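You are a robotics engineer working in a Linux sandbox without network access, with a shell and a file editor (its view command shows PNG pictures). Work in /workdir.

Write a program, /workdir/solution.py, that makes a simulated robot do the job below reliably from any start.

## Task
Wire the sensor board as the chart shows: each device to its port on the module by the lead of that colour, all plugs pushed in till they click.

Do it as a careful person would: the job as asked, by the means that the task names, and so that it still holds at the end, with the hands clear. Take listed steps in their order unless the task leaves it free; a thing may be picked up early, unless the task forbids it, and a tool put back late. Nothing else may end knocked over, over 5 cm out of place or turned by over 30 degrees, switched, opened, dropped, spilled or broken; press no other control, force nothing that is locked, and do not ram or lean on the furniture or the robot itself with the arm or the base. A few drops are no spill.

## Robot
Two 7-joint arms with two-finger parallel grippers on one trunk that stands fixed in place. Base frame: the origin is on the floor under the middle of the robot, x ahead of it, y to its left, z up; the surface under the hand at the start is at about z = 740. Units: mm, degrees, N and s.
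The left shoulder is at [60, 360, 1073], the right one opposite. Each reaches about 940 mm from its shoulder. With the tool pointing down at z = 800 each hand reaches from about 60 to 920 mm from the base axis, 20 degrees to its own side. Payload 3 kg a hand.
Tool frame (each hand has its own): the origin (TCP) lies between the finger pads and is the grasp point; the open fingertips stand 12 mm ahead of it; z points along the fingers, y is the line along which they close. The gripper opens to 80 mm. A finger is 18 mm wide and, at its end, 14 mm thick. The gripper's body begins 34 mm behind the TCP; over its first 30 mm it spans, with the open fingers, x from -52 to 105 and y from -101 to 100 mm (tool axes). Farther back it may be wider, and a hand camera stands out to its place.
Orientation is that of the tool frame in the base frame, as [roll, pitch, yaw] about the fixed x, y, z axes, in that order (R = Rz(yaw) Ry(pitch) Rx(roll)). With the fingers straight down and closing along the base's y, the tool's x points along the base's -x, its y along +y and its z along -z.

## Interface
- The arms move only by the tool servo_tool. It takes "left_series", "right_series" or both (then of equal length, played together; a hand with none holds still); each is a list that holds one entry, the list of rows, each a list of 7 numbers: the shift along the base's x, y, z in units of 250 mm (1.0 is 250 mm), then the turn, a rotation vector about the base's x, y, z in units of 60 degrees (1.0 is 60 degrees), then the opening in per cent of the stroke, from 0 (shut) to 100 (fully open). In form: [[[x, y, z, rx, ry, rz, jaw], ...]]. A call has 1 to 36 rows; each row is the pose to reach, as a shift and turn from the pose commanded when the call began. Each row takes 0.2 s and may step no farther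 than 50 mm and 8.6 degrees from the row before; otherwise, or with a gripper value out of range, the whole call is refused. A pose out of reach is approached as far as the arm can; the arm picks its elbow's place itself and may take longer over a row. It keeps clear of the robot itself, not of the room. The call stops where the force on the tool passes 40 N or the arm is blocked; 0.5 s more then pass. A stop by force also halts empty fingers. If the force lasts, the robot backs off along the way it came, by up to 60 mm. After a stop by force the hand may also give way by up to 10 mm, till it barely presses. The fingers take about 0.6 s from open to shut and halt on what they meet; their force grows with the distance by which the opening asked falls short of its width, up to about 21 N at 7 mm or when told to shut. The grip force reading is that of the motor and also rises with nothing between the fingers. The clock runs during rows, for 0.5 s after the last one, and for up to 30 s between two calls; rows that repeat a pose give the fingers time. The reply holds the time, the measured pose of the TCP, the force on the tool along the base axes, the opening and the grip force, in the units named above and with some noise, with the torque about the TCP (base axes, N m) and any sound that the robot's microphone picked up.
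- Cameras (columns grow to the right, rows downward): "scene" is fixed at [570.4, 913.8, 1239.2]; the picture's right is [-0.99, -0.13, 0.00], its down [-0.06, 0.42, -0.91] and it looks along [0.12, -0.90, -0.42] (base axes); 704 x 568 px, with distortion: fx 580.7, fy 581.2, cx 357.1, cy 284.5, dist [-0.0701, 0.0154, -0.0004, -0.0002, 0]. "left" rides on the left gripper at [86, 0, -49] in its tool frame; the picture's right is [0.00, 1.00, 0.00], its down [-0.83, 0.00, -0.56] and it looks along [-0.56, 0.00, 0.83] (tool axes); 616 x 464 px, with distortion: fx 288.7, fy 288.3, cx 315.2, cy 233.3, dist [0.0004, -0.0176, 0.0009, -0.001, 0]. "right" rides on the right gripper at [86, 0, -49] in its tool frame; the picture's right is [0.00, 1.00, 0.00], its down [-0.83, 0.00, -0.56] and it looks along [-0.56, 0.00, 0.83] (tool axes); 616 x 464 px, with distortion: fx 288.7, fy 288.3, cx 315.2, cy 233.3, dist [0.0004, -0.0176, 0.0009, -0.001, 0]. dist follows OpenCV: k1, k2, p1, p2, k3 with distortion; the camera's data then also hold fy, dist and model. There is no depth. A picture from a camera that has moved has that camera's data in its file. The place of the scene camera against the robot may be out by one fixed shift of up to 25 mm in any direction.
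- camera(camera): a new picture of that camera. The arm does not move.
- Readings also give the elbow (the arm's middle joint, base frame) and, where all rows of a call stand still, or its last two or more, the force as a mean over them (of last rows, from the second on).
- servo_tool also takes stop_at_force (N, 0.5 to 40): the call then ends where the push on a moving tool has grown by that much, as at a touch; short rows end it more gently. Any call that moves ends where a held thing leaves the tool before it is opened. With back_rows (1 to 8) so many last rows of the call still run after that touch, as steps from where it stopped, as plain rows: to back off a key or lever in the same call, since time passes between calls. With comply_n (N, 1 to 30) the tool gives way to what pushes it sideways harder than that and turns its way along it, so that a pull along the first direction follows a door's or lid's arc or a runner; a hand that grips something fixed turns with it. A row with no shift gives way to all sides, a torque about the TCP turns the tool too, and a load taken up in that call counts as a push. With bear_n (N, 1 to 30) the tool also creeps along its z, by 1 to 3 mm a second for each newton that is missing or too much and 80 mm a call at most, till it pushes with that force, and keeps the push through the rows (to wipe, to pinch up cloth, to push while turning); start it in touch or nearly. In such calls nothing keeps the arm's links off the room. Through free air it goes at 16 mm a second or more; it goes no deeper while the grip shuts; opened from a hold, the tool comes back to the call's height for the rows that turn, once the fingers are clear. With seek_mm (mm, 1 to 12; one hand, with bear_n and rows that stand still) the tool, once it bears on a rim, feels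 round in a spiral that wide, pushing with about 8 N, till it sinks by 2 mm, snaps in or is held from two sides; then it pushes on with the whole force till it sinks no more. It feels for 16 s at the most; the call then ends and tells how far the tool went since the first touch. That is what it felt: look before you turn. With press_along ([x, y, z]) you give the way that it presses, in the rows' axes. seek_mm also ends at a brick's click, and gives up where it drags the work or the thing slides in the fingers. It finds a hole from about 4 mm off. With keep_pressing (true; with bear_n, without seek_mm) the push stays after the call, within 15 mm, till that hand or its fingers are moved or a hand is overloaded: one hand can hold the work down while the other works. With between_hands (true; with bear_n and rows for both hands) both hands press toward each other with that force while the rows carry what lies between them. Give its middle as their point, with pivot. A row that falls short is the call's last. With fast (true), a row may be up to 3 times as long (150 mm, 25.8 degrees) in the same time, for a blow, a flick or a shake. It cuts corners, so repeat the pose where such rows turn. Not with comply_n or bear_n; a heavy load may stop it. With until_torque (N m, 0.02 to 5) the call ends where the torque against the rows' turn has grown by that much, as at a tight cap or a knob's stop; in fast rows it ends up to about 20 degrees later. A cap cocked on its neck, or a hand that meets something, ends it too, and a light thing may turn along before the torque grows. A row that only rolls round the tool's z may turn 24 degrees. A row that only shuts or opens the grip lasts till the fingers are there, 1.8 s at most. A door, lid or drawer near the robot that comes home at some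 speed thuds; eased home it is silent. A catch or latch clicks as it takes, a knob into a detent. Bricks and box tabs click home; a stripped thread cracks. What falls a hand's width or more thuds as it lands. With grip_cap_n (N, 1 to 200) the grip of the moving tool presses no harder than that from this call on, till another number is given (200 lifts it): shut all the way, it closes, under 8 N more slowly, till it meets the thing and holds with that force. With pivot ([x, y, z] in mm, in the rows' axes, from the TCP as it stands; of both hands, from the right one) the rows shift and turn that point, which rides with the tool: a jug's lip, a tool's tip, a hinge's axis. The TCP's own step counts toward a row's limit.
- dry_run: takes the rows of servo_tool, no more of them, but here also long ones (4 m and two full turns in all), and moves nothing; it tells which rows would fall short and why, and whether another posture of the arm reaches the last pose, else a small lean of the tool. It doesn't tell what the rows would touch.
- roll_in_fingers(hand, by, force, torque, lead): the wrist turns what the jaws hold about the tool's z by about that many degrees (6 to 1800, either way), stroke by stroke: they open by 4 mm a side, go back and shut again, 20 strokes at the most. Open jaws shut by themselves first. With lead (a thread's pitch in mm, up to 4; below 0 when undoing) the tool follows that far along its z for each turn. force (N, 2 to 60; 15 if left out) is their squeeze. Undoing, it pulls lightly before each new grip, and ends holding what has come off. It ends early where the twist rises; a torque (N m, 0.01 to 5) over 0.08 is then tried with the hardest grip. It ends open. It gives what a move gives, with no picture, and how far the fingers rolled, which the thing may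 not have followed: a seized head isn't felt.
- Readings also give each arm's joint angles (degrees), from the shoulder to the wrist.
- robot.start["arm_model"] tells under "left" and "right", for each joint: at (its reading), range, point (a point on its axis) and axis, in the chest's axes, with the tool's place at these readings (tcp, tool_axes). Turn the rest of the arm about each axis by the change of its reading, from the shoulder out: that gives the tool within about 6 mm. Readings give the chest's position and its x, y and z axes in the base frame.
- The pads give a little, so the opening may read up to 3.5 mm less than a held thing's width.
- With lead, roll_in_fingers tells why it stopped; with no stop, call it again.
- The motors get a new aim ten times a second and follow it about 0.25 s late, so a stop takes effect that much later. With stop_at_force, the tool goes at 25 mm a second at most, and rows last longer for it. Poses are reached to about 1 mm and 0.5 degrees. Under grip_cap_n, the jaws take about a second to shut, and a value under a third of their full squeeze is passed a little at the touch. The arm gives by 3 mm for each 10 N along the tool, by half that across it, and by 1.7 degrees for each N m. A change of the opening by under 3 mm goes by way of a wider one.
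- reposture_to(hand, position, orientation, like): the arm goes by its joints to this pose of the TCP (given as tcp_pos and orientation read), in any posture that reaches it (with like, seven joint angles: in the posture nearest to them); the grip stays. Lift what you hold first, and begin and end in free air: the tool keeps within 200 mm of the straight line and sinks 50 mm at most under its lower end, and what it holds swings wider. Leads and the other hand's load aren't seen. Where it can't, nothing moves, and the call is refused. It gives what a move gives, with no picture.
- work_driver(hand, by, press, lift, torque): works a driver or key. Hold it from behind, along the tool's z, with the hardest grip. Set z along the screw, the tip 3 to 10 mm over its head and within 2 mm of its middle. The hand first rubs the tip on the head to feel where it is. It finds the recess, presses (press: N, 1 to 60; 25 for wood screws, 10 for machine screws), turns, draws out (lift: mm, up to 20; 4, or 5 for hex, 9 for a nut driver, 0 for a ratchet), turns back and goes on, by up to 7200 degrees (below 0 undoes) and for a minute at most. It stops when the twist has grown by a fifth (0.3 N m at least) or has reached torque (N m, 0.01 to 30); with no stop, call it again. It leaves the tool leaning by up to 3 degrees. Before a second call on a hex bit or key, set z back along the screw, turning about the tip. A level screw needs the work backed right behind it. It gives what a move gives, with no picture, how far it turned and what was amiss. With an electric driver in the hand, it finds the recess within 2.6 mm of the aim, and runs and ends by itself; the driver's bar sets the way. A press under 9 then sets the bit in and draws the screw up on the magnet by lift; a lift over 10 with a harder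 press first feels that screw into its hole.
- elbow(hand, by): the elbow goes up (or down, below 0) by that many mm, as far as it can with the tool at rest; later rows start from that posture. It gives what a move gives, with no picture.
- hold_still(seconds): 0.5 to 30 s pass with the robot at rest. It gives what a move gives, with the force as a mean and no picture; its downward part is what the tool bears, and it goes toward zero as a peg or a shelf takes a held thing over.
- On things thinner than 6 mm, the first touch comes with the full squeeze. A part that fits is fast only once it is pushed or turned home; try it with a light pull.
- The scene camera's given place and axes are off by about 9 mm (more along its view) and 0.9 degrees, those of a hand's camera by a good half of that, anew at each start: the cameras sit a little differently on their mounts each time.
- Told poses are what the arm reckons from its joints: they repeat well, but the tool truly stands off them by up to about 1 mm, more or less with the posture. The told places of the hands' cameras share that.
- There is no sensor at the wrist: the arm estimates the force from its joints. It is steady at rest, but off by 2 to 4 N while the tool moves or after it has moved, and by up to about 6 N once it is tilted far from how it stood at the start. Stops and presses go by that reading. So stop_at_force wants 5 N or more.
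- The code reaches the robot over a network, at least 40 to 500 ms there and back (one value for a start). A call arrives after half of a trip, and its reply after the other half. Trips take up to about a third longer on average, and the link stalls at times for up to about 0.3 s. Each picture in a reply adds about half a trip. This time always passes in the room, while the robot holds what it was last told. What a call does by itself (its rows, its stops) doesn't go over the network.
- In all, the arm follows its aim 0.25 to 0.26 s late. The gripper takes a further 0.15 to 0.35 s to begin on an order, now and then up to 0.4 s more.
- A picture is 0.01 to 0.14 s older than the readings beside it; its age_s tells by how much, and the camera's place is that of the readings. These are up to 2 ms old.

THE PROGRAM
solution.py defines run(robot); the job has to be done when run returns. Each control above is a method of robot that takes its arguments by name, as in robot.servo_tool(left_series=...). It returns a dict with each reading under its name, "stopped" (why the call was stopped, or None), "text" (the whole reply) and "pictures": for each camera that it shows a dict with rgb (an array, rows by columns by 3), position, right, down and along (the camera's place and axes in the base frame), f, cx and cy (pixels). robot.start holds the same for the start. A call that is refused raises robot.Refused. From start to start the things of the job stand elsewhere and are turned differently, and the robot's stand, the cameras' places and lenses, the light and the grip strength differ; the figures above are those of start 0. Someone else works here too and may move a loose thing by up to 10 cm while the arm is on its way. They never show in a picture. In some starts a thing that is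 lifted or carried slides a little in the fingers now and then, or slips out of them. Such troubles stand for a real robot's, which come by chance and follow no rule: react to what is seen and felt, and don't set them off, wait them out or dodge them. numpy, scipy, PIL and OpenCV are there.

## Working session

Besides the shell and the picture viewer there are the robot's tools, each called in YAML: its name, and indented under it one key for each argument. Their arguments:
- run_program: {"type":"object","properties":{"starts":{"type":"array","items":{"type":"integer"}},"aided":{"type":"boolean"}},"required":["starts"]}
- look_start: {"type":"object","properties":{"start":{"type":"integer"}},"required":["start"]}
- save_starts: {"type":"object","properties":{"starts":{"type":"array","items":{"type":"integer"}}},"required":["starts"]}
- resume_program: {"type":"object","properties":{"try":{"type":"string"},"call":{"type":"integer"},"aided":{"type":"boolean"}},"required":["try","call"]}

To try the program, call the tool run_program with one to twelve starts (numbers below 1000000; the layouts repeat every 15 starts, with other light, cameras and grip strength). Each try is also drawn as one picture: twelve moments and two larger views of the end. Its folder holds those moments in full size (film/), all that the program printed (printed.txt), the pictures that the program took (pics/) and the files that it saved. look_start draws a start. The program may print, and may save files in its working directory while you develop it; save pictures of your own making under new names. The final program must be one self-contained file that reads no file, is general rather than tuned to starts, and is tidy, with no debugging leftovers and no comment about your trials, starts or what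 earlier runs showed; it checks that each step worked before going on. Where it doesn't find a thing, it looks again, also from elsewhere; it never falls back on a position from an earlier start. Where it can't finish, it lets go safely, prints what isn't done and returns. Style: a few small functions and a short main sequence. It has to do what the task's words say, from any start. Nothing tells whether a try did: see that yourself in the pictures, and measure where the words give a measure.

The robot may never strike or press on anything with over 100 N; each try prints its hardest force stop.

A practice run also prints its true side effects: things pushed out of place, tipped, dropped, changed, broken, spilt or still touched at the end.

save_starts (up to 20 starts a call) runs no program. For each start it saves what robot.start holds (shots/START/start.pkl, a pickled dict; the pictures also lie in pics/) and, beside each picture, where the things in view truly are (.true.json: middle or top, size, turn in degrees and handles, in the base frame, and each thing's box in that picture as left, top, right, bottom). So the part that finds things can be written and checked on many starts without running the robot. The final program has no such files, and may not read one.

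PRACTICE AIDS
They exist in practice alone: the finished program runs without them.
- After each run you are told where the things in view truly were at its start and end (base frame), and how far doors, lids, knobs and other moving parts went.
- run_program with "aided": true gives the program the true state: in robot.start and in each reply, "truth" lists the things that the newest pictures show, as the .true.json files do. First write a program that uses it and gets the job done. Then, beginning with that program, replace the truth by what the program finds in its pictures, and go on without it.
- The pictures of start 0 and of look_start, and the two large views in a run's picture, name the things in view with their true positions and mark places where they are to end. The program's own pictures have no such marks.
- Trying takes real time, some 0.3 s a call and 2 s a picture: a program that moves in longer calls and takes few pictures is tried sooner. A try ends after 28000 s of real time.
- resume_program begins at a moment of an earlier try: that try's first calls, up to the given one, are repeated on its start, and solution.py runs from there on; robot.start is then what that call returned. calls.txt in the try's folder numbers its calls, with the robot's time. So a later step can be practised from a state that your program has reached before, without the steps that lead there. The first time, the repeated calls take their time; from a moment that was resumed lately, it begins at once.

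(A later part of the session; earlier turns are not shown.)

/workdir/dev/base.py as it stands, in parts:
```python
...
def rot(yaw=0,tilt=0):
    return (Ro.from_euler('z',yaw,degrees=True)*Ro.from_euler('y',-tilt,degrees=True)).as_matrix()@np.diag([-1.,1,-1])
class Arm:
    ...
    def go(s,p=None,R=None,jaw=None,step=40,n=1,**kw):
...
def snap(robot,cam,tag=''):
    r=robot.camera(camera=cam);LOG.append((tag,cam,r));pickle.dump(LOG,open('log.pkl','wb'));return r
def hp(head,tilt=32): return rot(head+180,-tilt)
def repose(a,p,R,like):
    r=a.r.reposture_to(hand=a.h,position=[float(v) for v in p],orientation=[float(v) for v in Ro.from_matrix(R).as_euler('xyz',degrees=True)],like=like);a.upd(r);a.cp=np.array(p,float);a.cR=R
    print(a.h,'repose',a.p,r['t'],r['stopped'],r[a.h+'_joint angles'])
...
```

View /workdir/v/a.png

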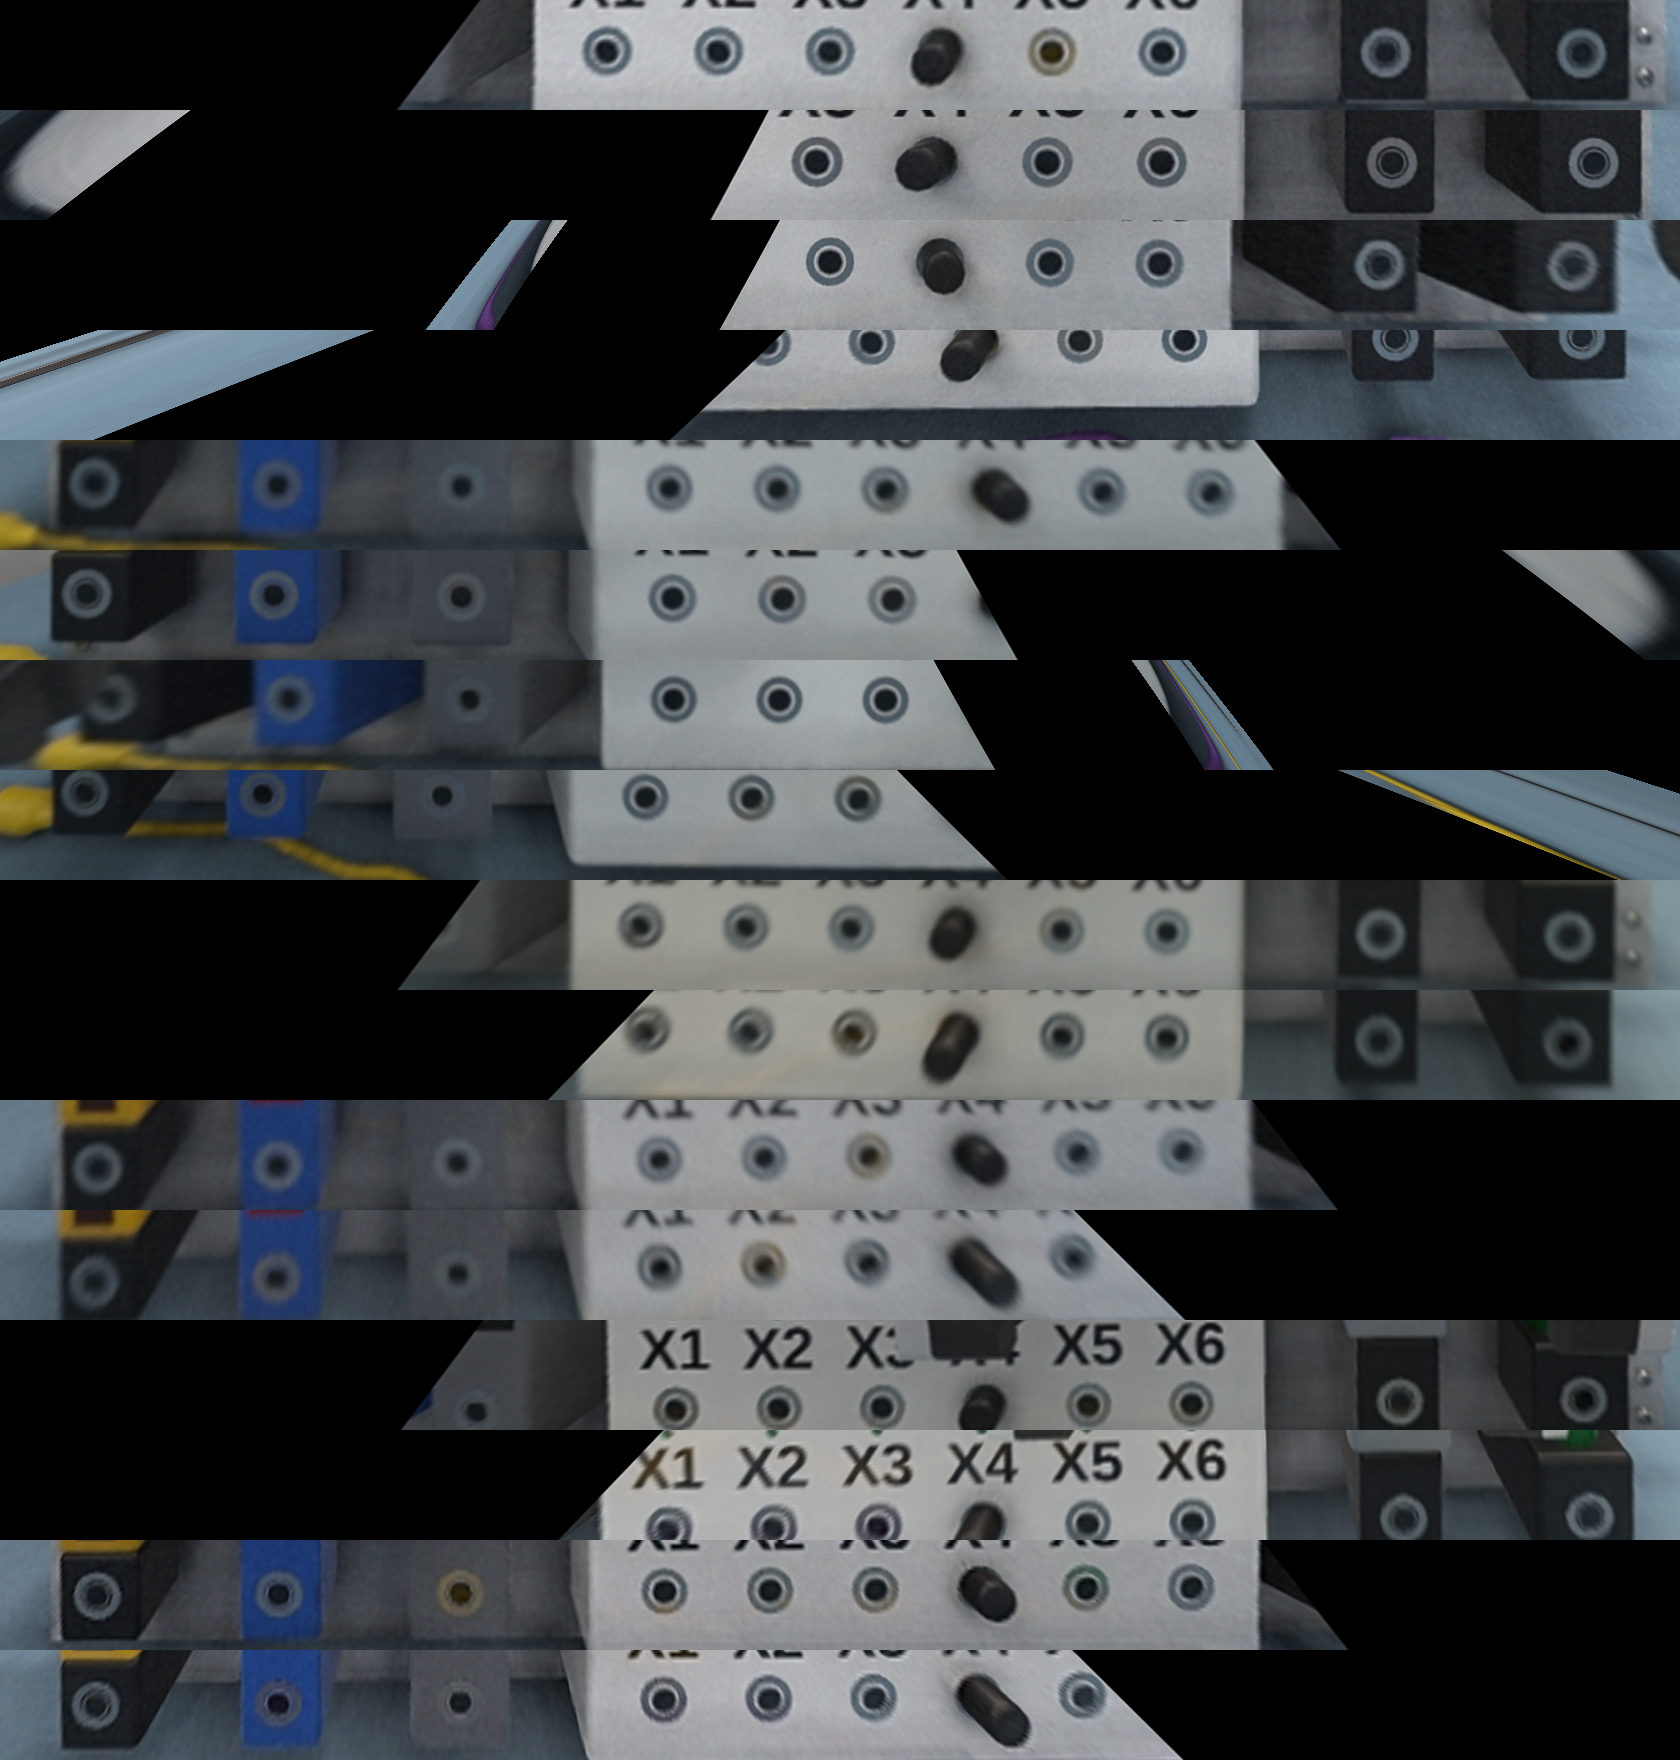

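```bash
cd /workdir && cat > dev/v1.py <<'E'
import cv2
import numpy as np
from scipy import ndimage
from scipy.optimize import least_squares
from scipy.spatial.transform import Rotation

BENCH_GUESS = 740.0
SOCKET_HEIGHT = 50.0

class View:
    """A picture and its camera, in whatever frame `position` and `axes` are given."""

    def __init__(self, picture):
        u, _, vt = np.linalg.svd(np.array([picture[k] for k in ("right", "down", "along")], float).T)
        self.told = np.array(picture["position"], float), u @ vt
        self.position, self.axes = self.told
        self.focal = np.array([picture["f"], picture["fy"]]); self.f0=self.focal
        self.centre = np.array([picture["cx"], picture["cy"]])
        self.dist = np.array(picture["dist"], float)
        self.rgb = np.asarray(picture["rgb"], np.float32)

    def correct(self, mount):
        position, axes = self.told
        self.position = position + axes @ mount[:3]
        self.axes = axes @ Rotation.from_rotvec(mount[3:6], degrees=True).as_matrix()
        if len(mount)>6:self.focal=self.f0*(1+mount[6]/100)
        return self

    def project(self, points):
        local = (points - self.position) @ self.axes
        x, y = np.moveaxis(np.clip(local[..., :2] / np.maximum(local[..., 2:], 1.0), -1.5, 1.5), -1, 0)
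        k1, k2, p1, p2, k3 = self.dist
        rr = x * x + y * y
        radial = 1 + rr * (k1 + rr * (k2 + rr * k3))
        return np.stack([x * radial + 2 * p1 * x * y + p2 * (rr + 2 * x * x),
                         y * radial + 2 * p2 * x * y + p1 * (rr + 2 * y * y)], -1) * self.focal + self.centre

    def sample(self, points):
        pixels = self.project(points).astype(np.float32)
        return cv2.remap(self.rgb, pixels, None, cv2.INTER_LINEAR, borderValue=(np.nan,) * 3)

def grid(xs, ys, zs):
    return np.stack(np.meshgrid(xs, ys, zs, indexing="ij"), -1).squeeze().astype(float)

def ring_candidates(view, face, height):
    """Places on the upright plane x = face where the view shows a dark hole in an even ring."""
    points = grid([face], np.arange(-500, 600), height + np.arange(-60, 60))
    grey = cv2.GaussianBlur(view.sample(points).mean(-1), (0, 0), 1.2)
    turns = np.linspace(0, 2 * np.pi, 16, endpoint=False)
    ring = np.array([np.roll(grey, (round(7 * np.cos(a)), round(7 * np.sin(a))), (0, 1)) for a in turns])
    score = np.nan_to_num((ring.mean(0) - grey) / (ring.std(0) + 0.05 * ring.mean(0) + 1))
    pk=(score > 2.0) & (score == ndimage.maximum_filter(score, 15))
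    return points[pk],score[pk]

def ring_centre(view, guess):
    """The point where the brightness gradients round a socket meet."""
    steps = np.arange(-13, 13.01, 0.25)
    offsets = grid([0], steps, steps)
    weight = np.clip(12 - np.linalg.norm(offsets, axis=-1), 0, 1)
    centre = guess.copy()
    for _ in range(5):
        grey = cv2.GaussianBlur(view.sample(centre + offsets).mean(-1), (0, 0), 2.5)
        if np.isnan(grey).any():
            return None
        gy, gz = np.gradient(grey)
        across = np.stack([gz * weight, -gy * weight], -1).reshape(-1, 2)
        reach = (across * offsets[..., 1:].reshape(-1, 2)).sum(1)
        centre[1:] += np.linalg.lstsq(across, reach, rcond=None)[0]
    return centre
E
cat > dev/t2.py <<'E'
import sys,pickle,time;sys.path.insert(0,'dev')
from v1 import *
np.set_printoptions(precision=1,suppress=True,linewidth=220)
for s in (0,3,5,6):
  L=pickle.load(open(f'runs/007_start{s}/log.pkl','rb'))
  for t,c,r in L:
    if t not in('cal0','cal2','cal4'):continue
    v=View(r['pictures'][c]);t0=time.time()
    P,sc=ring_candidates(v,760,790)
    d=P-v.position;Q=v.position+d*((790-v.position[2])/d[:,2:])
    print(s,t,c[0],' '.join('(%d,%d %.1f)'%(q[0],q[1],k) for q,k in zip(Q,sc)))
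E
python3 dev/t2.py
```

```text
0 cal0 r (891,-326 2.0) (764,-223 7.7) (700,-163 2.1) (764,-143 7.5) (811,-53 2.2) (846,-44 2.1) (762,-54 9.6) (762,-10 8.8) (800,39 2.2) (824,50 2.6) (846,73 2.2) (813,66 2.0) (764,79 8.2) (826,161 2.2) (798,143 2.3) (849,192 2.2) (764,124 8.4) (798,193 3.1) (826,220 3.1) (849,252 2.2) (765,172 7.8)
0 cal2 r (771,-232 5.8) (771,-151 6.4) (1033,-315 2.2) (844,-116 2.1) (771,-59 9.4) (922,-165 2.3) (771,-13 9.6) (825,7 2.3) (870,0 2.6) (822,68 2.0) (875,72 2.3) (775,79 10.0)
0 cal4 r (764,-224 5.8) (765,-146 5.7) (729,-120 2.3) (787,-53 2.4) (764,-54 7.6) (803,-45 2.4) (789,-1 2.0) (803,11 2.2) (765,-8 7.6) (782,38 2.3) (793,49 2.5) (803,69 2.4) (789,64 2.1) (781,87 2.1) (803,126 2.3) (764,81 6.3) (788,116 2.0) (781,141 2.2) (764,128 5.8)
0 cal0 l (764,-76 8.1) (809,-120 2.3) (815,-89 2.2) (764,-32 8.4) (811,-71 2.5) (822,-48 2.4) (811,-20 2.3) (824,1 2.1) (766,52 8.4) (813,30 2.4) (824,54 2.4) (798,73 2.4) (766,96 9.1) (813,82 2.3) (800,119 2.8) (824,112 3.0) (767,140 9.1) (813,133 2.3) (767,225 8.2) (769,300 8.4) (770,376 7.3)
0 cal2 l (775,55 10.0) (847,55 2.0) (869,94 2.7) (818,95 2.4) (775,99 10.7) (847,119 2.0) (825,152 2.9) (869,168 3.1) (775,145 10.2) (847,182 2.2) (705,158 2.0) (775,233 9.0) (775,309 7.7) (737,265 2.1) (775,386 2.2)
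0 cal4 l (787,-16 2.4) (793,6 2.2) (765,53 6.9) (787,34 2.3) (793,59 3.1) (781,74 2.4) (766,96 8.2) (789,84 2.2) (782,120 2.8) (793,115 2.9) (766,141 8.0) (789,135 2.3) (813,206 2.2) (767,225 7.6) (770,253 2.0) (767,300 7.2) (768,376 6.1)
3 cal0 r (695,-235 2.3) (695,-219 2.3) (761,-216 6.9) (762,-142 6.9) (809,-55 2.2) (764,-56 9.8) (811,-43 2.4) (766,-13 8.3) (811,7 2.3) (824,43 2.2) (813,57 2.4) (822,92 2.0) (767,72 9.7) (815,108 2.4) (824,146 2.0) (800,135 2.2) (767,115 8.3) (815,159 2.4) (802,182 2.9) (826,204 2.8) (767,158 5.9) (817,212 2.5)
3 cal2 r (697,-175 2.0) (763,-214 4.7) (765,-142 6.6) (1006,-227 2.8) (767,-58 9.9) (832,-94 2.3) (769,-17 8.7) (835,-37 2.1) (818,2 2.1) (839,21 2.1) (815,59 2.1) (860,58 2.4) (771,70 10.7) (839,82 2.0)
3 cal4 r (763,-216 6.6) (764,-142 6.7) (785,-56 2.2) (764,-55 8.4) (785,-43 2.4) (787,-7 2.2) (765,-12 9.2) (787,4 2.4) (791,39 2.3) (787,54 2.4) (781,78 2.1) (766,73 7.3) (788,103 2.5) (782,131 2.2) (766,115 6.5) (788,152 2.5)
3 cal0 l (764,-65 7.3) (811,-108 2.3) (869,-126 2.2) (764,-22 7.6) (809,-57 2.5) (869,-97 2.8) (817,-33 2.2) (869,-57 2.2) (807,-7 2.3) (869,-40 4.2) (817,16 2.1) (761,64 7.9) (807,42 2.4) (813,67 2.3) (793,82 2.4) (761,105 8.2) (804,92 2.5) (791,127 2.8) (813,122 2.9) (866,107 3.8) (760,147 8.4) (804,141 2.3) (866,127 4.0) (758,227 7.6) (757,298 8.1) (755,366 7.3)
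3 cal2 l (763,63 10.4) (826,66 2.1) (840,103 2.7) (801,103 2.4) (761,104 9.9) (801,152 3.0) (836,166 3.2) (761,145 9.4) (819,178 2.2) (760,223 8.2) (758,290 7.1)
3 cal4 l (764,-20 3.6) (784,-1 2.4) (788,22 2.2) (763,61 7.0) (783,46 2.4) (788,71 2.9) (777,85 2.3) (762,104 7.8) (783,95 2.5) (777,128 2.6) (786,124 2.9) (762,146 7.5) (782,142 2.4) (760,226 7.1) (759,297 7.5) (757,366 5.2)
5 cal0 r (750,-216 8.9) (748,-146 8.2) (886,-159 2.4) (842,-69 2.4) (745,-68 9.0) (839,-52 4.0) (784,-57 2.1) (842,-17 2.9) (745,-29 10.6) (839,0 3.8) (784,-12 2.1) (770,53 3.7) (834,97 2.9) (744,47 10.1) (780,74 2.0) (839,127 2.8) (791,108 2.4) (769,95 2.3) (837,151 3.8) (744,84 9.5) (780,118 2.1) (770,138 2.9) (789,155 3.1) (837,200 4.4) (743,122 8.8) (780,163 2.2) (743,196 8.2)
5 cal2 r (743,-192 5.8) (742,-124 7.8) (1012,-441 4.0) (1000,-380 3.1) (896,-211 2.1) (742,-50 8.8) (864,-118 2.7) (742,-14 9.0) (784,19 2.1) (860,40 2.2) (769,49 2.1) (799,46 2.3) (741,58 9.8) (860,64 2.3) (739,95 10.2)
5 cal4 r (754,-216 5.6) (754,-147 6.2) (770,-69 2.2) (752,-68 7.8) (804,-54 2.5) (771,-58 2.1) (771,-25 2.1) (752,-29 8.2) (771,-14 2.1) (765,7 2.1) (773,15 2.0) (802,42 2.5) (770,29 2.2) (794,49 2.0) (808,71 2.6) (798,71 2.1) (765,50 2.1) (773,60 2.2) (803,92 2.4) (752,48 6.3) (770,72 2.1) (793,97 2.2) (808,121 3.1) (792,120 2.5) (804,142 2.0) (772,103 2.2) (764,97 2.2) (751,85 5.3) (769,116 2.1) (763,135 2.9) (771,147 2.7) (751,125 6.3)
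5 cal0 l (813,-129 2.1) (766,-69 8.4) (815,-118 2.1) (767,-29 7.0) (801,-25 2.1) (824,-44 2.5) (824,7 2.3) (766,58 9.2) (822,60 2.4) (799,78 2.1) (764,101 10.0) (873,66 2.4) (797,123 3.0) (822,115 3.0) (870,102 2.7) (766,144 10.4) (873,124 2.2) (762,225 8.1) (762,298 8.4) (762,371 7.0)
5 cal2 l (767,59 9.6) (852,99 2.6) (807,98 2.5) (767,101 9.6) (810,150 3.0) (848,165 3.1) (767,144 9.1) (767,228 8.8) (765,299 7.9)
5 cal4 l (779,30 2.0) (790,15 2.2) (764,57 7.2) (790,66 2.8) (779,80 2.2) (764,101 5.5) (799,70 2.0) (779,125 2.9) (789,119 3.1) (763,143 6.2) (763,225 8.5) (763,299 9.1) (763,372 5.8)
6 cal0 r (703,-268 2.5) (761,-224 7.3) (761,-149 7.1) (869,-61 2.2) (805,-64 2.3) (760,-64 6.2) (869,-45 3.4) (807,-50 2.2) (869,-11 2.5) (799,-25 2.0) (760,-21 7.5) (869,10 4.1) (807,-1 2.1) (869,46 3.2) (797,23 2.2) (817,34 2.6) (809,48 2.1) (815,81 2.1) (761,62 9.0) (809,98 2.2) (817,134 2.2) (795,125 2.1) (869,183 3.9) (761,105 8.5) (809,148 2.2) (866,221 2.0) (795,168 2.7) (817,189 3.0) (869,240 4.2) (761,147 7.3) (807,196 2.2)
6 cal2 r (908,-602 2.0) (760,-222 5.4) (760,-146 7.6) (977,-283 2.8) (1031,-266 3.3) (758,-58 8.6) (879,-149 2.0) (760,-19 8.1) (806,-1 2.1) (803,54 2.0) (843,54 2.2) (763,66 10.4)
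6 cal4 r (762,-225 5.6) (762,-149 7.0) (783,-64 2.2) (762,-63 6.8) (783,-51 2.1) (788,-13 2.3) (762,-20 7.5) (784,-2 2.1) (779,21 2.2) (788,30 2.5) (784,45 2.2) (778,68 2.1) (787,78 2.1) (762,64 7.3) (785,95 2.2) (778,122 2.3) (763,107 6.0) (784,143 2.1) (762,147 4.3)
6 cal0 l (752,-43 8.9) (795,-81 2.3) (854,-126 2.5) (849,-96 2.8) (752,-2 7.3) (793,-33 2.2) (854,-73 3.6) (787,0 2.2) (804,-13 2.2) (857,-36 2.8) (796,11 2.3) (854,-19 4.2) (806,33 2.2) (857,10 2.4) (755,76 9.0) (796,58 2.2) (784,96 2.8) (755,116 10.2) (796,106 2.0) (787,139 3.0) (808,133 3.0) (860,121 4.2) (755,158 8.3) (800,152 2.2) (860,140 3.7) (758,236 8.8) (760,307 8.4) (761,378 7.5)
6 cal2 l (788,56 2.0) (822,53 2.2) (857,63 2.2) (753,70 10.3) (822,109 2.6) (788,108 2.4) (753,109 9.7) (791,157 3.0) (754,150 8.9) (810,183 2.0) (754,229 8.2) (754,297 7.5) (758,373 5.6)
6 cal4 l (731,35 2.0) (757,-5 7.6) (772,2 2.1) (781,-8 2.4) (806,-33 2.2) (777,14 2.2) (782,37 2.1) (805,18 3.2) (757,75 6.5) (778,60 2.2) (807,44 2.0) (782,85 2.8) (772,97 2.4) (758,116 7.9) (807,78 2.2) (778,107 2.1) (773,141 2.9) (782,135 3.0) (758,157 7.4) (779,154 2.2) (760,236 7.2) (760,307 8.6) (762,379 6.1)
```

```bash
cd /workdir && cat >> dev/v1.py <<'E'

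def find_rings(view, face, height):
    P,sc=ring_candidates(view,face,height)
    cs=[ring_centre(view,p) for p in P[sc>5]]
    return [c for c in cs if c is not None]

def calibrate(views,NP=6,face=760.):
    """Fit the camera's true mount and the row of sockets to the rings that the views show."""
    fit=np.r_[np.zeros(NP),face,0,BENCH_GUESS+SOCKET_HEIGHT]
    sightings=[]
    def row(fit):
        x,slope,z=fit[NP:NP+3];ys=fit[NP+3:]
        return np.c_[x+slope*ys/100,ys,np.full(len(ys),z)]
    def misfit(fit):
        S=row(fit)
        return np.concatenate([fit[:NP]/[40,40,80,4,4,4,10][:NP],(fit[NP:NP+3]-[face,0,790])/100]+[(v.correct(fit[:NP]).project(S[k])-px).ravel() for v,k,px in sightings])
    for view in views:
        view.correct(fit[:NP])
        ks,px=[],[]
        for ring in find_rings(view,fit[NP],fit[NP+2]):
            ray=ring-view.position
            p=view.position+ray*(fit[NP+2]-view.position[2])/ray[2]
            if abs(p[0]-fit[NP])>40:continue
            d=abs(fit[NP+3:]-p[1])
            if not (d<19).any():
                fit=np.r_[fit,p[1]];d=abs(fit[NP+3:]-p[1])
            ks.append(d.argmin());px.append(view.project(ring))
        if ks:
            sightings.append((view,ks,np.array(px)))
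            fit=least_squares(misfit,fit,loss='soft_l1',f_scale=.5).x
    r=misfit(fit)[NP+3:]
    cnt=np.bincount(np.concatenate([k for _,k,_ in sightings]))
    return fit[:NP],row(fit),cnt,r
E
cat > dev/t3.py <<'E'
import sys,pickle,time;sys.path.insert(0,'dev')
from v1 import *
np.set_printoptions(precision=1,suppress=True,linewidth=220)
for s in range(8):
  L=pickle.load(open(f'runs/007_start{s}/log.pkl','rb'))
  for NP in (6,7):
   for h in ('right','left'):
    V={t:View(r['pictures'][c]) for t,c,r in L if c==h}
    t0=time.time()
    m,S,cnt,r=calibrate([V[k] for k in('cal0','cal4','cal1','cal5','cal2','cal3')],NP)
    o=np.argsort(S[:,1]);S=S[o]
    print(s,h[0],m,'x%.1f..%.1f z%.1f'%(S[0,0],S[-1,0],S[0,2]),S[:,1],cnt[o].min(),'rms %.2f max %.1f'%(r.std(),abs(r).max()))
print(time.time()-t0)
E
python3 dev/t3.py
```

```text
0 r [-1.5  0.4 17.6 -0.5 -0.5  0. ] x764.7..764.4 z789.0 [-220.4 -145.4  -60.4  -18.4   65.6  107.7  149.6] 1 rms 0.12 max 0.3
0 l [ 4.1 -1.6 11.2 -0.4 -0.  -0.4] x765.0..765.3 z789.9 [-61.3 -19.2  64.8 106.9 148.9 230.1 302.3 374.5] 1 rms 0.13 max 0.4
0 r [-1.5  0.4 17.5 -0.5 -0.5  0.   0.1] x764.8..764.5 z789.0 [-220.3 -145.3  -60.4  -18.4   65.6  107.7  149.5] 1 rms 0.12 max 0.3
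0 l [ 4.1 -1.5 11.5 -0.4 -0.  -0.4 -0.2] x764.9..765.3 z790.0 [-61.5 -19.4  64.7 106.9 148.9 230.1 302.3 374.5] 1 rms 0.13 max 0.4
1 r [ 3.7  0.4  0.8 -0.2 -0.4  0.3] x764.8..764.2 z788.9 [-219.7 -144.7  -59.7  -17.7   66.1  108.5  150.2] 1 rms 0.14 max 0.5
1 l [ 0.2  3.1 17.5  0.4  0.2 -0.3] x763.8..764.1 z789.1 [-59.7 -17.7  66.4 108.4 150.4 231.3 303.4 375.4] 1 rms 0.10 max 0.3
1 r [ 3.8  0.2  0.3 -0.3 -0.4  0.3  0.3] x764.9..764.2 z788.8 [-219.7 -144.7  -59.7  -17.8   66.1  108.3  149.9] 1 rms 0.13 max 0.4
1 l [ 0.2  3.  17.2  0.3  0.2 -0.3  0.2] x763.8..764.1 z789.0 [-59.5 -17.6  66.4 108.4 150.4 231.3 303.3 375.4] 1 rms 0.10 max 0.3
2 r [ 6.3  2.8 10.6 -0.5 -0.3  0.2] x765.4..765.6 z789.0 [-221.2 -146.1  -61.   -18.9   65.3  107.1  149.4] 1 rms 0.27 max 0.8
2 l [ 7.7  0.1 -5.8  0.3  0.  -0. ] x766.1..765.0 z789.2 [-60.2 -18.3  65.7 107.8 149.8 230.8 302.7 374.6] 1 rms 0.14 max 0.5
2 r [ 6.3  3.  11.2 -0.4 -0.3  0.2 -0.4] x765.4..765.6 z789.1 [-221.3 -146.1  -61.   -18.9   65.3  107.3  149.8] 1 rms 0.26 max 0.7
2 l [ 7.7 -0.1 -6.2  0.2  0.  -0.   0.3] x766.1..765.1 z789.1 [-60.  -18.   65.7 107.8 149.8 230.8 302.7 374.6] 1 rms 0.14 max 0.4
3 r [-2.4 -1.6  3.9 -0.3 -0.3 -0.4] x763.9..764.6 z789.4 [-219.7 -144.9  -60.1  -18.1   66.   108.   149.8] 1 rms 0.25 max 0.6
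3 l [ 2.3  1.5 -1.  -0.2  0.5  0.8] x763.5..764.8 z789.0 [-59.4 -17.3  66.2 108.2 150.2 231.1 303.3 375.5] 1 rms 0.23 max 0.7
3 r [-2.4 -1.4  4.3 -0.3 -0.3 -0.4 -0.3] x763.8..764.6 z789.5 [-219.8 -144.9  -60.   -18.1   66.   108.2  150.1] 1 rms 0.25 max 0.6
3 l [ 2.3  1.5 -1.  -0.2  0.5  0.8  0. ] x763.5..764.8 z789.0 [-59.3 -17.3  66.2 108.2 150.2 231.1 303.3 375.5] 1 rms 0.23 max 0.7
4 r [ 0.7 -0.4  4.7 -0.4  0.  -0. ] x765.1..765.0 z789.1 [-220.8 -145.6  -60.5  -18.5   65.6  107.5  149.5] 1 rms 0.11 max 0.3
4 l [ 2.9 -5.2  1.8  0.3 -0.1  0.2] x764.4..765.6 z789.5 [-60.4 -18.5  65.4 107.4 149.4 230.4 302.4 374.5] 1 rms 0.18 max 0.4
4 r [ 0.7 -0.1  5.4 -0.3  0.  -0.  -0.4] x765.0..765.0 z789.3 [-220.8 -145.6  -60.5  -18.4   65.7  107.7  149.9] 1 rms 0.10 max 0.3
4 l [ 2.9 -5.   2.2  0.4 -0.1  0.2 -0.3] x764.3..765.6 z789.6 [-60.8 -18.8  65.3 107.3 149.3 230.4 302.5 374.6] 1 rms 0.17 max 0.4
5 r [ 4.3  5.4 -7.8  0.1  0.5  0.3] x764.2..762.5 z785.9 [-217.8 -143.6  -59.6  -18.1   64.7  106.2  146.8  228.5] 1 rms 0.56 max 2.1
5 l [3.7 1.8 3.1 0.3 0.1 0.3] x764.7..764.1 z789.6 [-62.2 -20.1  64.4 106.6 148.8 230.2 302.4 374.7] 1 rms 0.16 max 0.5
5 r [ 4.2  5.  -9.2  0.   0.5  0.3  0.8] x764.4..762.3 z785.7 [-217.7 -143.5  -59.5  -18.1   64.7  106.   146.5  227.6] 1 rms 0.55 max 2.0
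5 l [ 3.7  1.9  3.5  0.3  0.1  0.3 -0.2] x764.6..764.1 z789.7 [-62.4 -20.3  64.4 106.6 148.8 230.2 302.4 374.8] 1 rms 0.16 max 0.4
6 r [ 3.   1.   3.9 -0.2  0.1 -0.1] x764.5..765.1 z789.9 [-220.2 -145.2  -60.1  -17.9   66.2  108.5  150.5] 1 rms 0.15 max 0.4
6 l [-4.   2.7 -1.6 -0.1 -0.4 -0.5] x764.2..764.5 z789.7 [-59.3 -17.1  66.2 108.1 150.  230.9 302.8 374.7] 1 rms 0.19 max 0.6
6 r [ 3.   1.2  4.3 -0.2  0.1 -0.1 -0.3] x764.5..765.1 z790.1 [-220.3 -145.2  -60.   -17.9   66.3  108.6  150.7] 1 rms 0.15 max 0.4
6 l [-4.   2.9 -1.1 -0.  -0.4 -0.5 -0.3] x764.1..764.4 z789.9 [-59.6 -17.3  66.2 108.1 150.  230.9 302.8 374.7] 1 rms 0.18 max 0.5
7 r [  0.4   5.7 -15.5  -0.5  -0.2  -0.5] x764.7..763.2 z788.8 [-220.7 -145.3  -60.1  -18.    66.1  107.8  150. ] 2 rms 0.36 max 0.9
7 l [-0.7  3.1  1.1 -0.4 -0.   0.4] x764.9..763.5 z788.8 [-61.6 -19.5  64.6 106.9 149.2 230.6 302.9 375.2] 1 rms 0.34 max 0.8
7 r [  0.2   5.9 -14.1  -0.4  -0.2  -0.5  -0.7] x764.7..763.0 z788.9 [-220.6 -145.3  -60.   -17.9   66.   108.5  150.6] 2 rms 0.35 max 0.9
7 l [-0.8  3.4  2.1 -0.3 -0.   0.4 -0.6] x764.9..763.3 z789.1 [-62.2 -19.9  64.6 106.9 149.2 230.6 303.  375.2] 1 rms 0.32 max 0.7
0.5184676647186279
```

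```bash
cd /workdir && cat > dev/t4.py <<'E'
import sys,pickle,time;sys.path.insert(0,'dev')
from v1 import *
np.set_printoptions(precision=1,suppress=True,linewidth=220)
for s,h in ((5,'right'),(7,'right'),(7,'left'),(2,'right')):
    L=pickle.load(open(f'runs/007_start{s}/log.pkl','rb'))
    V={t:View(r['pictures'][c]) for t,c,r in L if c==h}
    A={t:r['pictures'][c] for t,c,r in L if c==h}
    for keys in (('cal0','cal4','cal1','cal5','cal2','cal3'),('cal0','cal4','cal1','cal2','cal3')):
      m,S,cnt,r=calibrate([V[k] for k in keys])
      print(s,h,m,S[0],'rms %.2f'%r.std())
      if len(keys)==5:continue
      for k in keys:
        v=V[k].correct(m);R=find_rings(v,S[0,0],S[0,2]);out=[]
        for p in R:
            q=S[np.linalg.norm(S-p,axis=1).argmin()];out.append(v.project(q)-v.project(p))
        print('   ',k,A[k]['age_s'],np.array(A[k]['position']),' '.join(str(o) for o in out))
print({k:A['cal0'][k] for k in A['cal0'] if k!='rgb'})
E
python3 dev/t4.py; cat runs/007_start5/printed.txt | cut -c1-150 | head -12
```

```text
5 right [ 4.3  5.4 -7.8  0.1  0.5  0.3] [ 764.2 -217.8  785.9] rms 0.56
    cal0 0.029 [505.7 -89.4 961.6] [ 0.5 -0. ] [ 0.3 -0. ] [0.1 0.1] [-0.1  0.1] [-0.4  0.1] [-0.4  0. ] [-1.2  0.1] [0.  0.1]
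    cal4 0.053 [622.4 -89.3 990.8] [2.1 0.3] [1.7 0.1] [1.4 0.1] [ 1.3 -0. ] [ 1.2 -0.2] [ 1.4 -0.2] [ 0.6 -0.3]
    cal1 0.049 [580.5 -89.3 856.5] [-1.4  0. ] [-0.8  0. ] [-0.4  0.1] [-0.3  0. ] [-0.2 -0. ] [-0.2 -0.1]
    cal5 0.031 [621.6 -90.  953.4] [0.1 0.3] [0.2 0.2] [0.2 0. ] [ 0.2 -0.1] [-0.2 -0.3]
    cal2 0.046 [595.7  62.8 882.5] [-0.  -0.4] [-0.  -0.4] [-0.1 -0.4] [-0.  -0.4] [-0.2 -0.4]
    cal3 0.042 [ 595.7 -241.8  883.8] [-0.3  0.4] [-0.1  0.4] [-0.1  0.4] [-0.1  0.4]
5 right [ 1.9  4.5 -9.1  0.1  0.8  0.1] [ 764.5 -219.4  785.2] rms 0.50
7 right [  0.4   5.7 -15.5  -0.5  -0.2  -0.5] [ 764.7 -220.7  788.8] rms 0.36
    cal0 0.108 [507.7 -89.3 960.5] [-0.4  0.4] [-0.2  0.4] [0.  0.6] [0.1 0.6] [0.3 0.6] [0.2 0.6] [0.6 0.7]
    cal4 0.12 [624.4 -89.7 989.4] [-0.1 -0. ] [-0.1 -0.1] [-0.2  0.1] [-0.2  0. ] [-0.4 -0.1] [-0.8 -0.2] [-0.5 -0.1]
    cal1 0.113 [583.1 -88.7 856.1] [ 0.1 -0.4] [-0.2 -0.4] [-0.3 -0.2] [-0.3 -0.1] [-0.2 -0.3]
    cal5 0.1 [621.7 -90.5 950.6] [ 0.5 -0.1] [0.2 0. ] [-0.  -0.1] [-0.1 -0. ] [-0.4  0.1] [-0.2  0.1]
    cal2 0.102 [597.7  59.8 882.6] [ 0.6 -0.8] [ 0.3 -0.6] [ 0.1 -0.2] [ 0.  -0.2] [-0.  0.]
    cal3 0.098 [ 597.6 -240.6  881.5] [0.2 0.4] [0.5 0.1] [0.8 0.1] [ 0.9 -0. ]
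7 right [  0.5   5.3 -14.1  -0.7  -0.2  -0.5] [ 765.  -219.7  788.9] rms 0.35
7 left [-0.7  3.1  1.1 -0.4 -0.   0.4] [764.9 -61.6 788.8] rms 0.34
    cal0 0.123 [505.9 229.4 963. ] [-0.   0.3] [-0.   0.3] [ 53.5 -46.5] [-0.3  0.3] [-0.2  0.3] [-0.1  0.3] [0.1 0.4] [0.3 0.5] [0.6 0.4]
    cal4 0.117 [622.6 230.  992.5] [-0.  -0.1] [ 0.  -0.1] [ 0.1 -0.1] [0.1 0. ] [-0.1  0. ] [-0.4 -0.1]
    cal1 0.111 [579.7 230.4 856.9] [ 0.1 -0.6] [-0.1 -0.6] [-0.2 -0.5] [-0.6 -0.3] [-0.8 -0.1] [-0.7  0. ]
    cal5 0.118 [620.4 229.7 953. ] [0.2 0.2] [0.2 0.2] [0.2 0.1] [ 0.1 -0.1] [-0.1 -0.2] [-0.4 -0.1]
    cal2 0.106 [595.6  79.3 884.6] [0.1 0.8] [0.1 0.6] [0.2 0.4] [0.2 0.3] [0.3 0.2] [0.6 0. ]
    cal3 0.112 [596.1 382.2 884.5] [ 0.4 -0.6] [ 0.3 -0.6] [ 0.2 -0.5] [-0.1 -0.4] [-0.2 -0.3]
7 left [-2.1  2.8  1.8 -0.4  0.2  0.3] [765.5 -61.  788.8] rms 0.31
2 right [ 6.3  2.8 10.6 -0.5 -0.3  0.2] [ 765.4 -221.2  789. ] rms 0.27
    cal0 0.037 [507.7 -89.5 962.8] [0.1 0.1] [0.1 0. ] [0.1 0. ] [0.  0.1] [0.1 0. ] [-0.2 -0. ] [-0.  -0.1]
    cal4 0.039 [624.3 -89.8 992.1] [0.6 0.3] [0.7 0.2] [0.6 0.2] [0.5 0.2] [0.7 0.2] [0.2 0.1]
    cal1 0.036 [582.  -89.5 858. ] [-0.3  0.1] [-0.1 -0. ] [-0.2  0.2] [-0.3  0.1] [-0.4  0. ]
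    cal5 0.018 [621.4 -90.2 953.1] [-0.1  0.1] [0.3 0.1] [ 0.3 -0.1] [ 0.1 -0.1] [-0.6 -0.1]
    cal2 0.036 [597.7  61.8 883.9] [-0.1 -0.2] [-0.1 -0.3] [-0.1 -0.3] [-0.2 -0.3] [-0.8 -0.3]
    cal3 0.019 [ 597.2 -241.3  884.4] [-0.1 -0.1] [ 0.  -0.1] [0.2 0. ] [0.3 0.1]
2 right [ 5.2  3.4 11.2 -0.5 -0.1  0.1] [ 765.7 -220.9  789.4] rms 0.21
{'position': array([507.7, -89.5, 962.8]), 'right': array([ 0.,  1., -0.]), 'down': array([ 0.7, -0. ,  0.7]), 'along': array([ 0.7, -0. , -0.7]), 'f': 288.7, 'cx': 315.2, 'cy': 233.3, 'fy': 288.3, 'dist': array([ 0., -0.,  0., -0.,  0.]), 'model': 'radial', 'age_s': 0.037}
r [600. -90. 930.] -> [600.2 -89.5 929.8] ae 0.4  1.7 F [-0.8, -1.0, 3.0] gap 80.0 0.1 []
r [680. -90. 850.] -> [680.  -89.9 850.1] ae 0.3  3.3 F [-0.5, -1.2, 2.3] gap 80.0 0.0 []
r [670.   0. 860.] -> [670.2   0.6 859.6] ae 0.4  5.3 F [-1.9, -0.4, 0.7] gap 80.0 0.1 []
r [ 670. -180.  860.] -> [ 669.6 -180.   860. ] ae 0.2  8.4 F [-1.2, 0.3, 0.4] gap 80.0 0.0 []
r [700. -90. 930.] -> [700.2 -90.4 929.5] ae 0.2  10.6 F [-0.3, -1.5, 1.1] gap 80.0 0.0 []
r [ 600. -190. 1000.] -> [ 599.6 -189.2  999. ] ae 0.4  12.5 F [-0.6, 0.9, 0.2] gap 80.0 0.0 []
right repose [590.1 -90.  860.3] 16.2 None [79.2, 39.2, -47.3, 136.9, 5.0, -17.3, -138.3]
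r [ 585. -100.  960.] -> [ 585.2 -100.   960.1] ae 0.1  17.7 F [-0.2, 0.3, 2.3] gap 80.0 0.0 []
r [ 585. -300.  960.] -> [ 583.8 -299.7  960. ] ae 0.4  19.4 F [-1.6, 1.4, 3.6] gap 80.0 0.1 []
l [600. 230. 930.] -> [599.4 230.3 929.8] ae 0.1  21.2 F [-0.3, 1.0, 0.6] gap 80.0 0.1 []
l [680. 230. 850.] -> [679.6 230.6 849.3] ae 0.1  22.8 F [-1.3, 0.1, -0.9] gap 80.0 0.1 []
l [670. 140. 860.] -> [669.7 140.8 860.1] ae 0.1  24.7 F [0.1, 1.3, -0.6] gap 80.0 0.1 []
```

```bash
cd /workdir && cat > dev/t5.py <<'E'
import sys,pickle,time;sys.path.insert(0,'dev')
from v1 import *
np.set_printoptions(precision=2,suppress=True,linewidth=220)
keys=('cal0','cal4','cal1','cal5','cal2','cal3')
for s,h in ((5,'right'),(7,'right'),(7,'left'),(2,'right'),(3,'left'),(3,'right')):
    L=pickle.load(open(f'runs/007_start{s}/log.pkl','rb'))
    V={t:View(r['pictures'][c]) for t,c,r in L if c==h}
    m,S,cnt,r=calibrate([V[k] for k in keys])
    obs=[]
    for k in keys:
        v=V[k].correct(m);R=find_rings(v,S[0,0],S[0,2])
        R=[p for p in R if np.linalg.norm(S-p,axis=1).min()<6]
        obs.append((v,[np.linalg.norm(S-p,axis=1).argmin() for p in R],v.project(np.array(R)),v.centre.copy(),v.dist.copy()))
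    for mode in ('none','c','k1','f2','all','tilt'):
        def res(x):
            e=x[6:13];r=x[13:];P=np.c_[r[0]+r[1]*r[3:]/100,r[3:],r[2]+(e[5] if mode=='tilt' else 0)*r[3:]/100];out=[e/1000]
            for v,k,px,c,d in obs:
                v.correct(x[:6]);v.centre=c+(e[:2] if mode in('c','all') else 0);v.dist=d+(np.array([e[2]/100,0,0,0,0]) if mode in('k1','all') else 0)
                v.focal=v.f0*(1+(e[3:5]/100 if mode in('f2','all') else 0))
                out.append((v.project(P[k])-px).ravel())
            return np.concatenate(out)
        f=least_squares(res,np.r_[m,np.zeros(7),765,0,789,S[:,1]])
        print(s,h[0],mode,'rms %.2f'%f.fun[7:].std(),f.x[:6],f.x[6:13],f.x[13:16])
print(repr(L[0][2]['pictures']['right']['down'].tolist()),L[0][2]['pictures']['right']['dist'].tolist())
E
python3 dev/t5.py
```

```text
5 r none rms 0.54 [ 4.01  5.57 -8.25  0.12  0.55  0.22] [ 0.  0.  0. -0.  0.  0. -0.] [763.29  -0.59 786.03]
5 r c rms 0.53 [ 3.46  5.62 -8.44  0.1   0.39  0.29] [-1.6   0.09  0.   -0.    0.    0.    0.  ] [763.39  -0.46 786.14]
5 r k1 rms 0.54 [ 3.98  5.46 -7.92  0.09  0.56  0.21] [-0.   -0.   -0.21  0.    0.    0.    0.  ] [763.27  -0.6  785.99]
5 r f2 rms 0.53 [ 3.97  4.2  -9.99 -0.13  0.55  0.19] [ 0.    0.   -0.    0.8   1.49 -0.   -0.  ] [763.22  -0.65 785.29]
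5 r all rms 0.50 [  3.25   3.76 -10.41  -0.29   0.38   0.25] [-1.95  0.32 -0.3   1.15  1.99 -0.   -0.  ] [763.29  -0.53 785.14]
5 r tilt rms 0.54 [ 4.06  5.55 -8.29  0.11  0.54  0.19] [-0.   -0.   -0.   -0.    0.   -0.07  0.  ] [763.29  -0.58 785.99]
7 r none rms 0.36 [  0.36   5.76 -15.61  -0.45  -0.21  -0.51] [-0. -0. -0.  0. -0.  0.  0.] [763.85  -0.41 788.78]
7 r c rms 0.31 [ -0.     4.93 -15.08  -0.12  -0.23  -0.51] [-0.65 -2.84  0.   -0.   -0.    0.    0.  ] [764.02  -0.4  788.7 ]
7 r k1 rms 0.35 [  0.24   5.6  -15.2   -0.48  -0.18  -0.53] [-0.    0.   -0.23 -0.    0.   -0.    0.  ] [763.84  -0.41 788.73]
7 r f2 rms 0.35 [  0.39   5.61 -14.91  -0.47  -0.22  -0.51] [-0.   -0.   -0.   -0.62 -0.2  -0.   -0.  ] [763.73  -0.4  788.77]
7 r all rms 0.28 [  0.09   3.94 -14.94  -0.13  -0.28  -0.5 ] [-0.76 -3.76  0.23 -0.75  0.32  0.    0.  ] [763.85  -0.4  788.4 ]
7 r tilt rms 0.36 [  0.43   5.7  -15.63  -0.46  -0.21  -0.58] [ 0.   -0.   -0.    0.   -0.   -0.16  0.  ] [763.85  -0.41 788.66]
7 l none rms 0.33 [-0.82  3.11  1.15 -0.34 -0.    0.36] [-0. -0. -0. -0.  0. -0. -0.] [764.71  -0.34 788.85]
7 l c rms 0.31 [-1.2   2.76  1.33 -0.17 -0.1   0.41] [-1.07 -1.44  0.    0.    0.    0.    0.  ] [764.64  -0.26 788.82]
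7 l k1 rms 0.33 [-0.8   3.04  1.36 -0.36 -0.01  0.37] [-0.    0.   -0.14  0.    0.    0.    0.  ] [764.68  -0.33 788.85]
7 l f2 rms 0.30 [-0.88  2.55  1.86 -0.44  0.01  0.36] [ 0.    0.    0.   -0.81  0.01  0.    0.  ] [764.49  -0.35 788.68]
7 l all rms 0.25 [-1.34  1.87  2.   -0.18 -0.08  0.4 ] [-1.12 -2.31  0.18 -1.04  0.06 -0.   -0.  ] [764.41  -0.28 788.59]
7 l tilt rms 0.33 [-0.87  3.09  1.15 -0.35  0.01  0.39] [-0.    0.   -0.    0.   -0.    0.06  0.  ] [764.72  -0.34 788.71]
2 r none rms 0.27 [ 6.27  2.8  10.58 -0.45 -0.27  0.2 ] [ 0. -0.  0. -0. -0.  0.  0.] [765.58   0.08 788.93]
2 r c rms 0.23 [ 5.77  2.61 10.63 -0.35 -0.4   0.25] [-1.47 -0.85  0.   -0.    0.    0.   -0.  ] [765.7    0.16 788.97]
2 r k1 rms 0.26 [ 6.21  2.65 10.96 -0.49 -0.25  0.19] [ 0.   -0.   -0.24  0.   -0.    0.    0.  ] [765.56   0.07 788.91]
2 r f2 rms 0.26 [ 6.25  3.26 11.36 -0.36 -0.26  0.2 ] [ 0.   -0.   -0.   -0.49 -0.65 -0.    0.  ] [765.55   0.08 789.23]
2 r all rms 0.22 [ 5.79  2.73 11.03 -0.36 -0.38  0.25] [-1.37 -0.68 -0.04 -0.26 -0.23  0.   -0.  ] [765.65   0.16 789.05]
2 r tilt rms 0.27 [ 6.34  2.75 10.56 -0.46 -0.28  0.15] [ 0.    0.    0.   -0.   -0.   -0.11  0.  ] [765.58   0.09 788.84]
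3 l none rms 0.23 [ 2.26  1.53 -1.02 -0.19  0.54  0.78] [ 0.  0. -0.  0. -0.  0.  0.] [763.74   0.28 789.04]
3 l c rms 0.22 [ 2.46  1.67 -1.11 -0.25  0.59  0.76] [ 0.57  0.52 -0.   -0.    0.   -0.    0.  ] [763.79   0.24 789.07]
3 l k1 rms 0.23 [ 2.26  1.56 -1.12 -0.18  0.54  0.78] [-0.    0.    0.06 -0.   -0.   -0.   -0.  ] [763.76   0.27 789.04]
3 l f2 rms 0.22 [ 2.27  1.99 -0.9  -0.11  0.53  0.79] [ 0.    0.   -0.    0.09 -0.32 -0.   -0.  ] [763.8    0.28 789.26]
3 l all rms 0.21 [ 2.48  2.32 -1.   -0.19  0.58  0.77] [ 0.59  0.85 -0.03  0.18 -0.38 -0.    0.  ] [763.85   0.25 789.33]
3 l tilt rms 0.21 [ 2.09  1.48 -0.99 -0.2   0.56  0.88] [ 0.   -0.   -0.   -0.   -0.    0.22  0.  ] [763.76   0.25 788.55]
3 r none rms 0.25 [-2.39 -1.56  3.95 -0.28 -0.28 -0.41] [ 0.  0.  0.  0. -0. -0. -0.] [764.26   0.17 789.37]
3 r c rms 0.24 [-2.28 -1.83  4.08 -0.14 -0.25 -0.42] [ 0.29 -1.21 -0.   -0.   -0.    0.   -0.  ] [764.32   0.16 789.37]
3 r k1 rms 0.25 [-2.39 -1.67  4.29 -0.31 -0.28 -0.42] [ 0.   -0.   -0.22  0.    0.    0.   -0.  ] [764.25   0.17 789.34]
3 r f2 rms 0.25 [-2.38 -1.37  4.3  -0.25 -0.28 -0.41] [-0.    0.    0.   -0.21 -0.27 -0.   -0.  ] [764.25   0.18 789.48]
3 r all rms 0.24 [-2.26 -1.9   4.29 -0.19 -0.25 -0.43] [ 0.33 -1.02 -0.09 -0.11 -0.   -0.   -0.  ] [764.27   0.15 789.33]
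3 r tilt rms 0.25 [-2.45 -1.54  3.97 -0.28 -0.27 -0.37] [-0.  -0.   0.   0.   0.   0.1 -0. ] [764.26   0.17 789.45]
[0.7188, -0.0021, 0.6952] [0.0004, -0.0176, 0.0009, -0.001, 0.0]
```

```bash
cd /workdir && cat > dev/e7.py <<'E'
import builtins
def run(robot):
    global print
    print=lambda *a,**k:None
    L=Arm(robot,'left');Q=Arm(robot,'right')
    for a,yc,s in ((Q,-90,-1),(L,230,1)):
        for k,(p,yaw,tilt) in enumerate([((600,yc,930),0,10),((680,yc,850),0,25),((670,yc-90*s,860),40*s,15),((670,yc+90*s,860),-40*s,15),((700,yc,930),0,-10)]):
            a.go(p,rot(yaw,tilt));snap(robot,a.h,'cal%d'%k)
        if a is L:
            a.go((760,130,1090),rot(0,42));snap(robot,a.h,'chart')
        a.go((600,yc+100*s,1000),rot(-40*s,0))
        repose(a,(580,yc,870),hp(0,38),[25,35,-15,115,-5,10,-160]);snap(robot,a.h,'cal5')
        a.go((585,80+180*s,960),hp(0));snap(robot,a.h,'home')
        if a is Q:a.go((585,-300,960))
E
cat dev/base.py dev/e7.py > solution.py
cat > dev/t6.py <<'E'
import sys,pickle,time;sys.path.insert(0,'dev')
from v1 import *
from PIL import Image
import glob
out=[]
for s in range(8):
  L=pickle.load(open(glob.glob(f'runs/00[78]_start{s}/log.pkl')[0],'rb'))
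  P=grid(np.arange(810,500,-1),np.arange(560,-400,-1),[745]);ims=[]
  for h in ('left','right'):
    V={t:View(r['pictures'][c]) for t,c,r in L if c==h}
    m,S,cnt,r=calibrate([V[k] for k in('cal0','cal4','cal1','cal5','cal2','cal3')])
    ims.append(V['home'].correct(m).sample(P))
  out.append(np.nan_to_num(np.where(P[...,1:2]>80,ims[0],ims[1])).astype(np.uint8))
Image.fromarray(np.vstack([np.hstack(out[i:i+2]) for i in range(0,8,2)])).save('v/a.png')
E
python3 dev/t6.py
```

```text
(no output)
```

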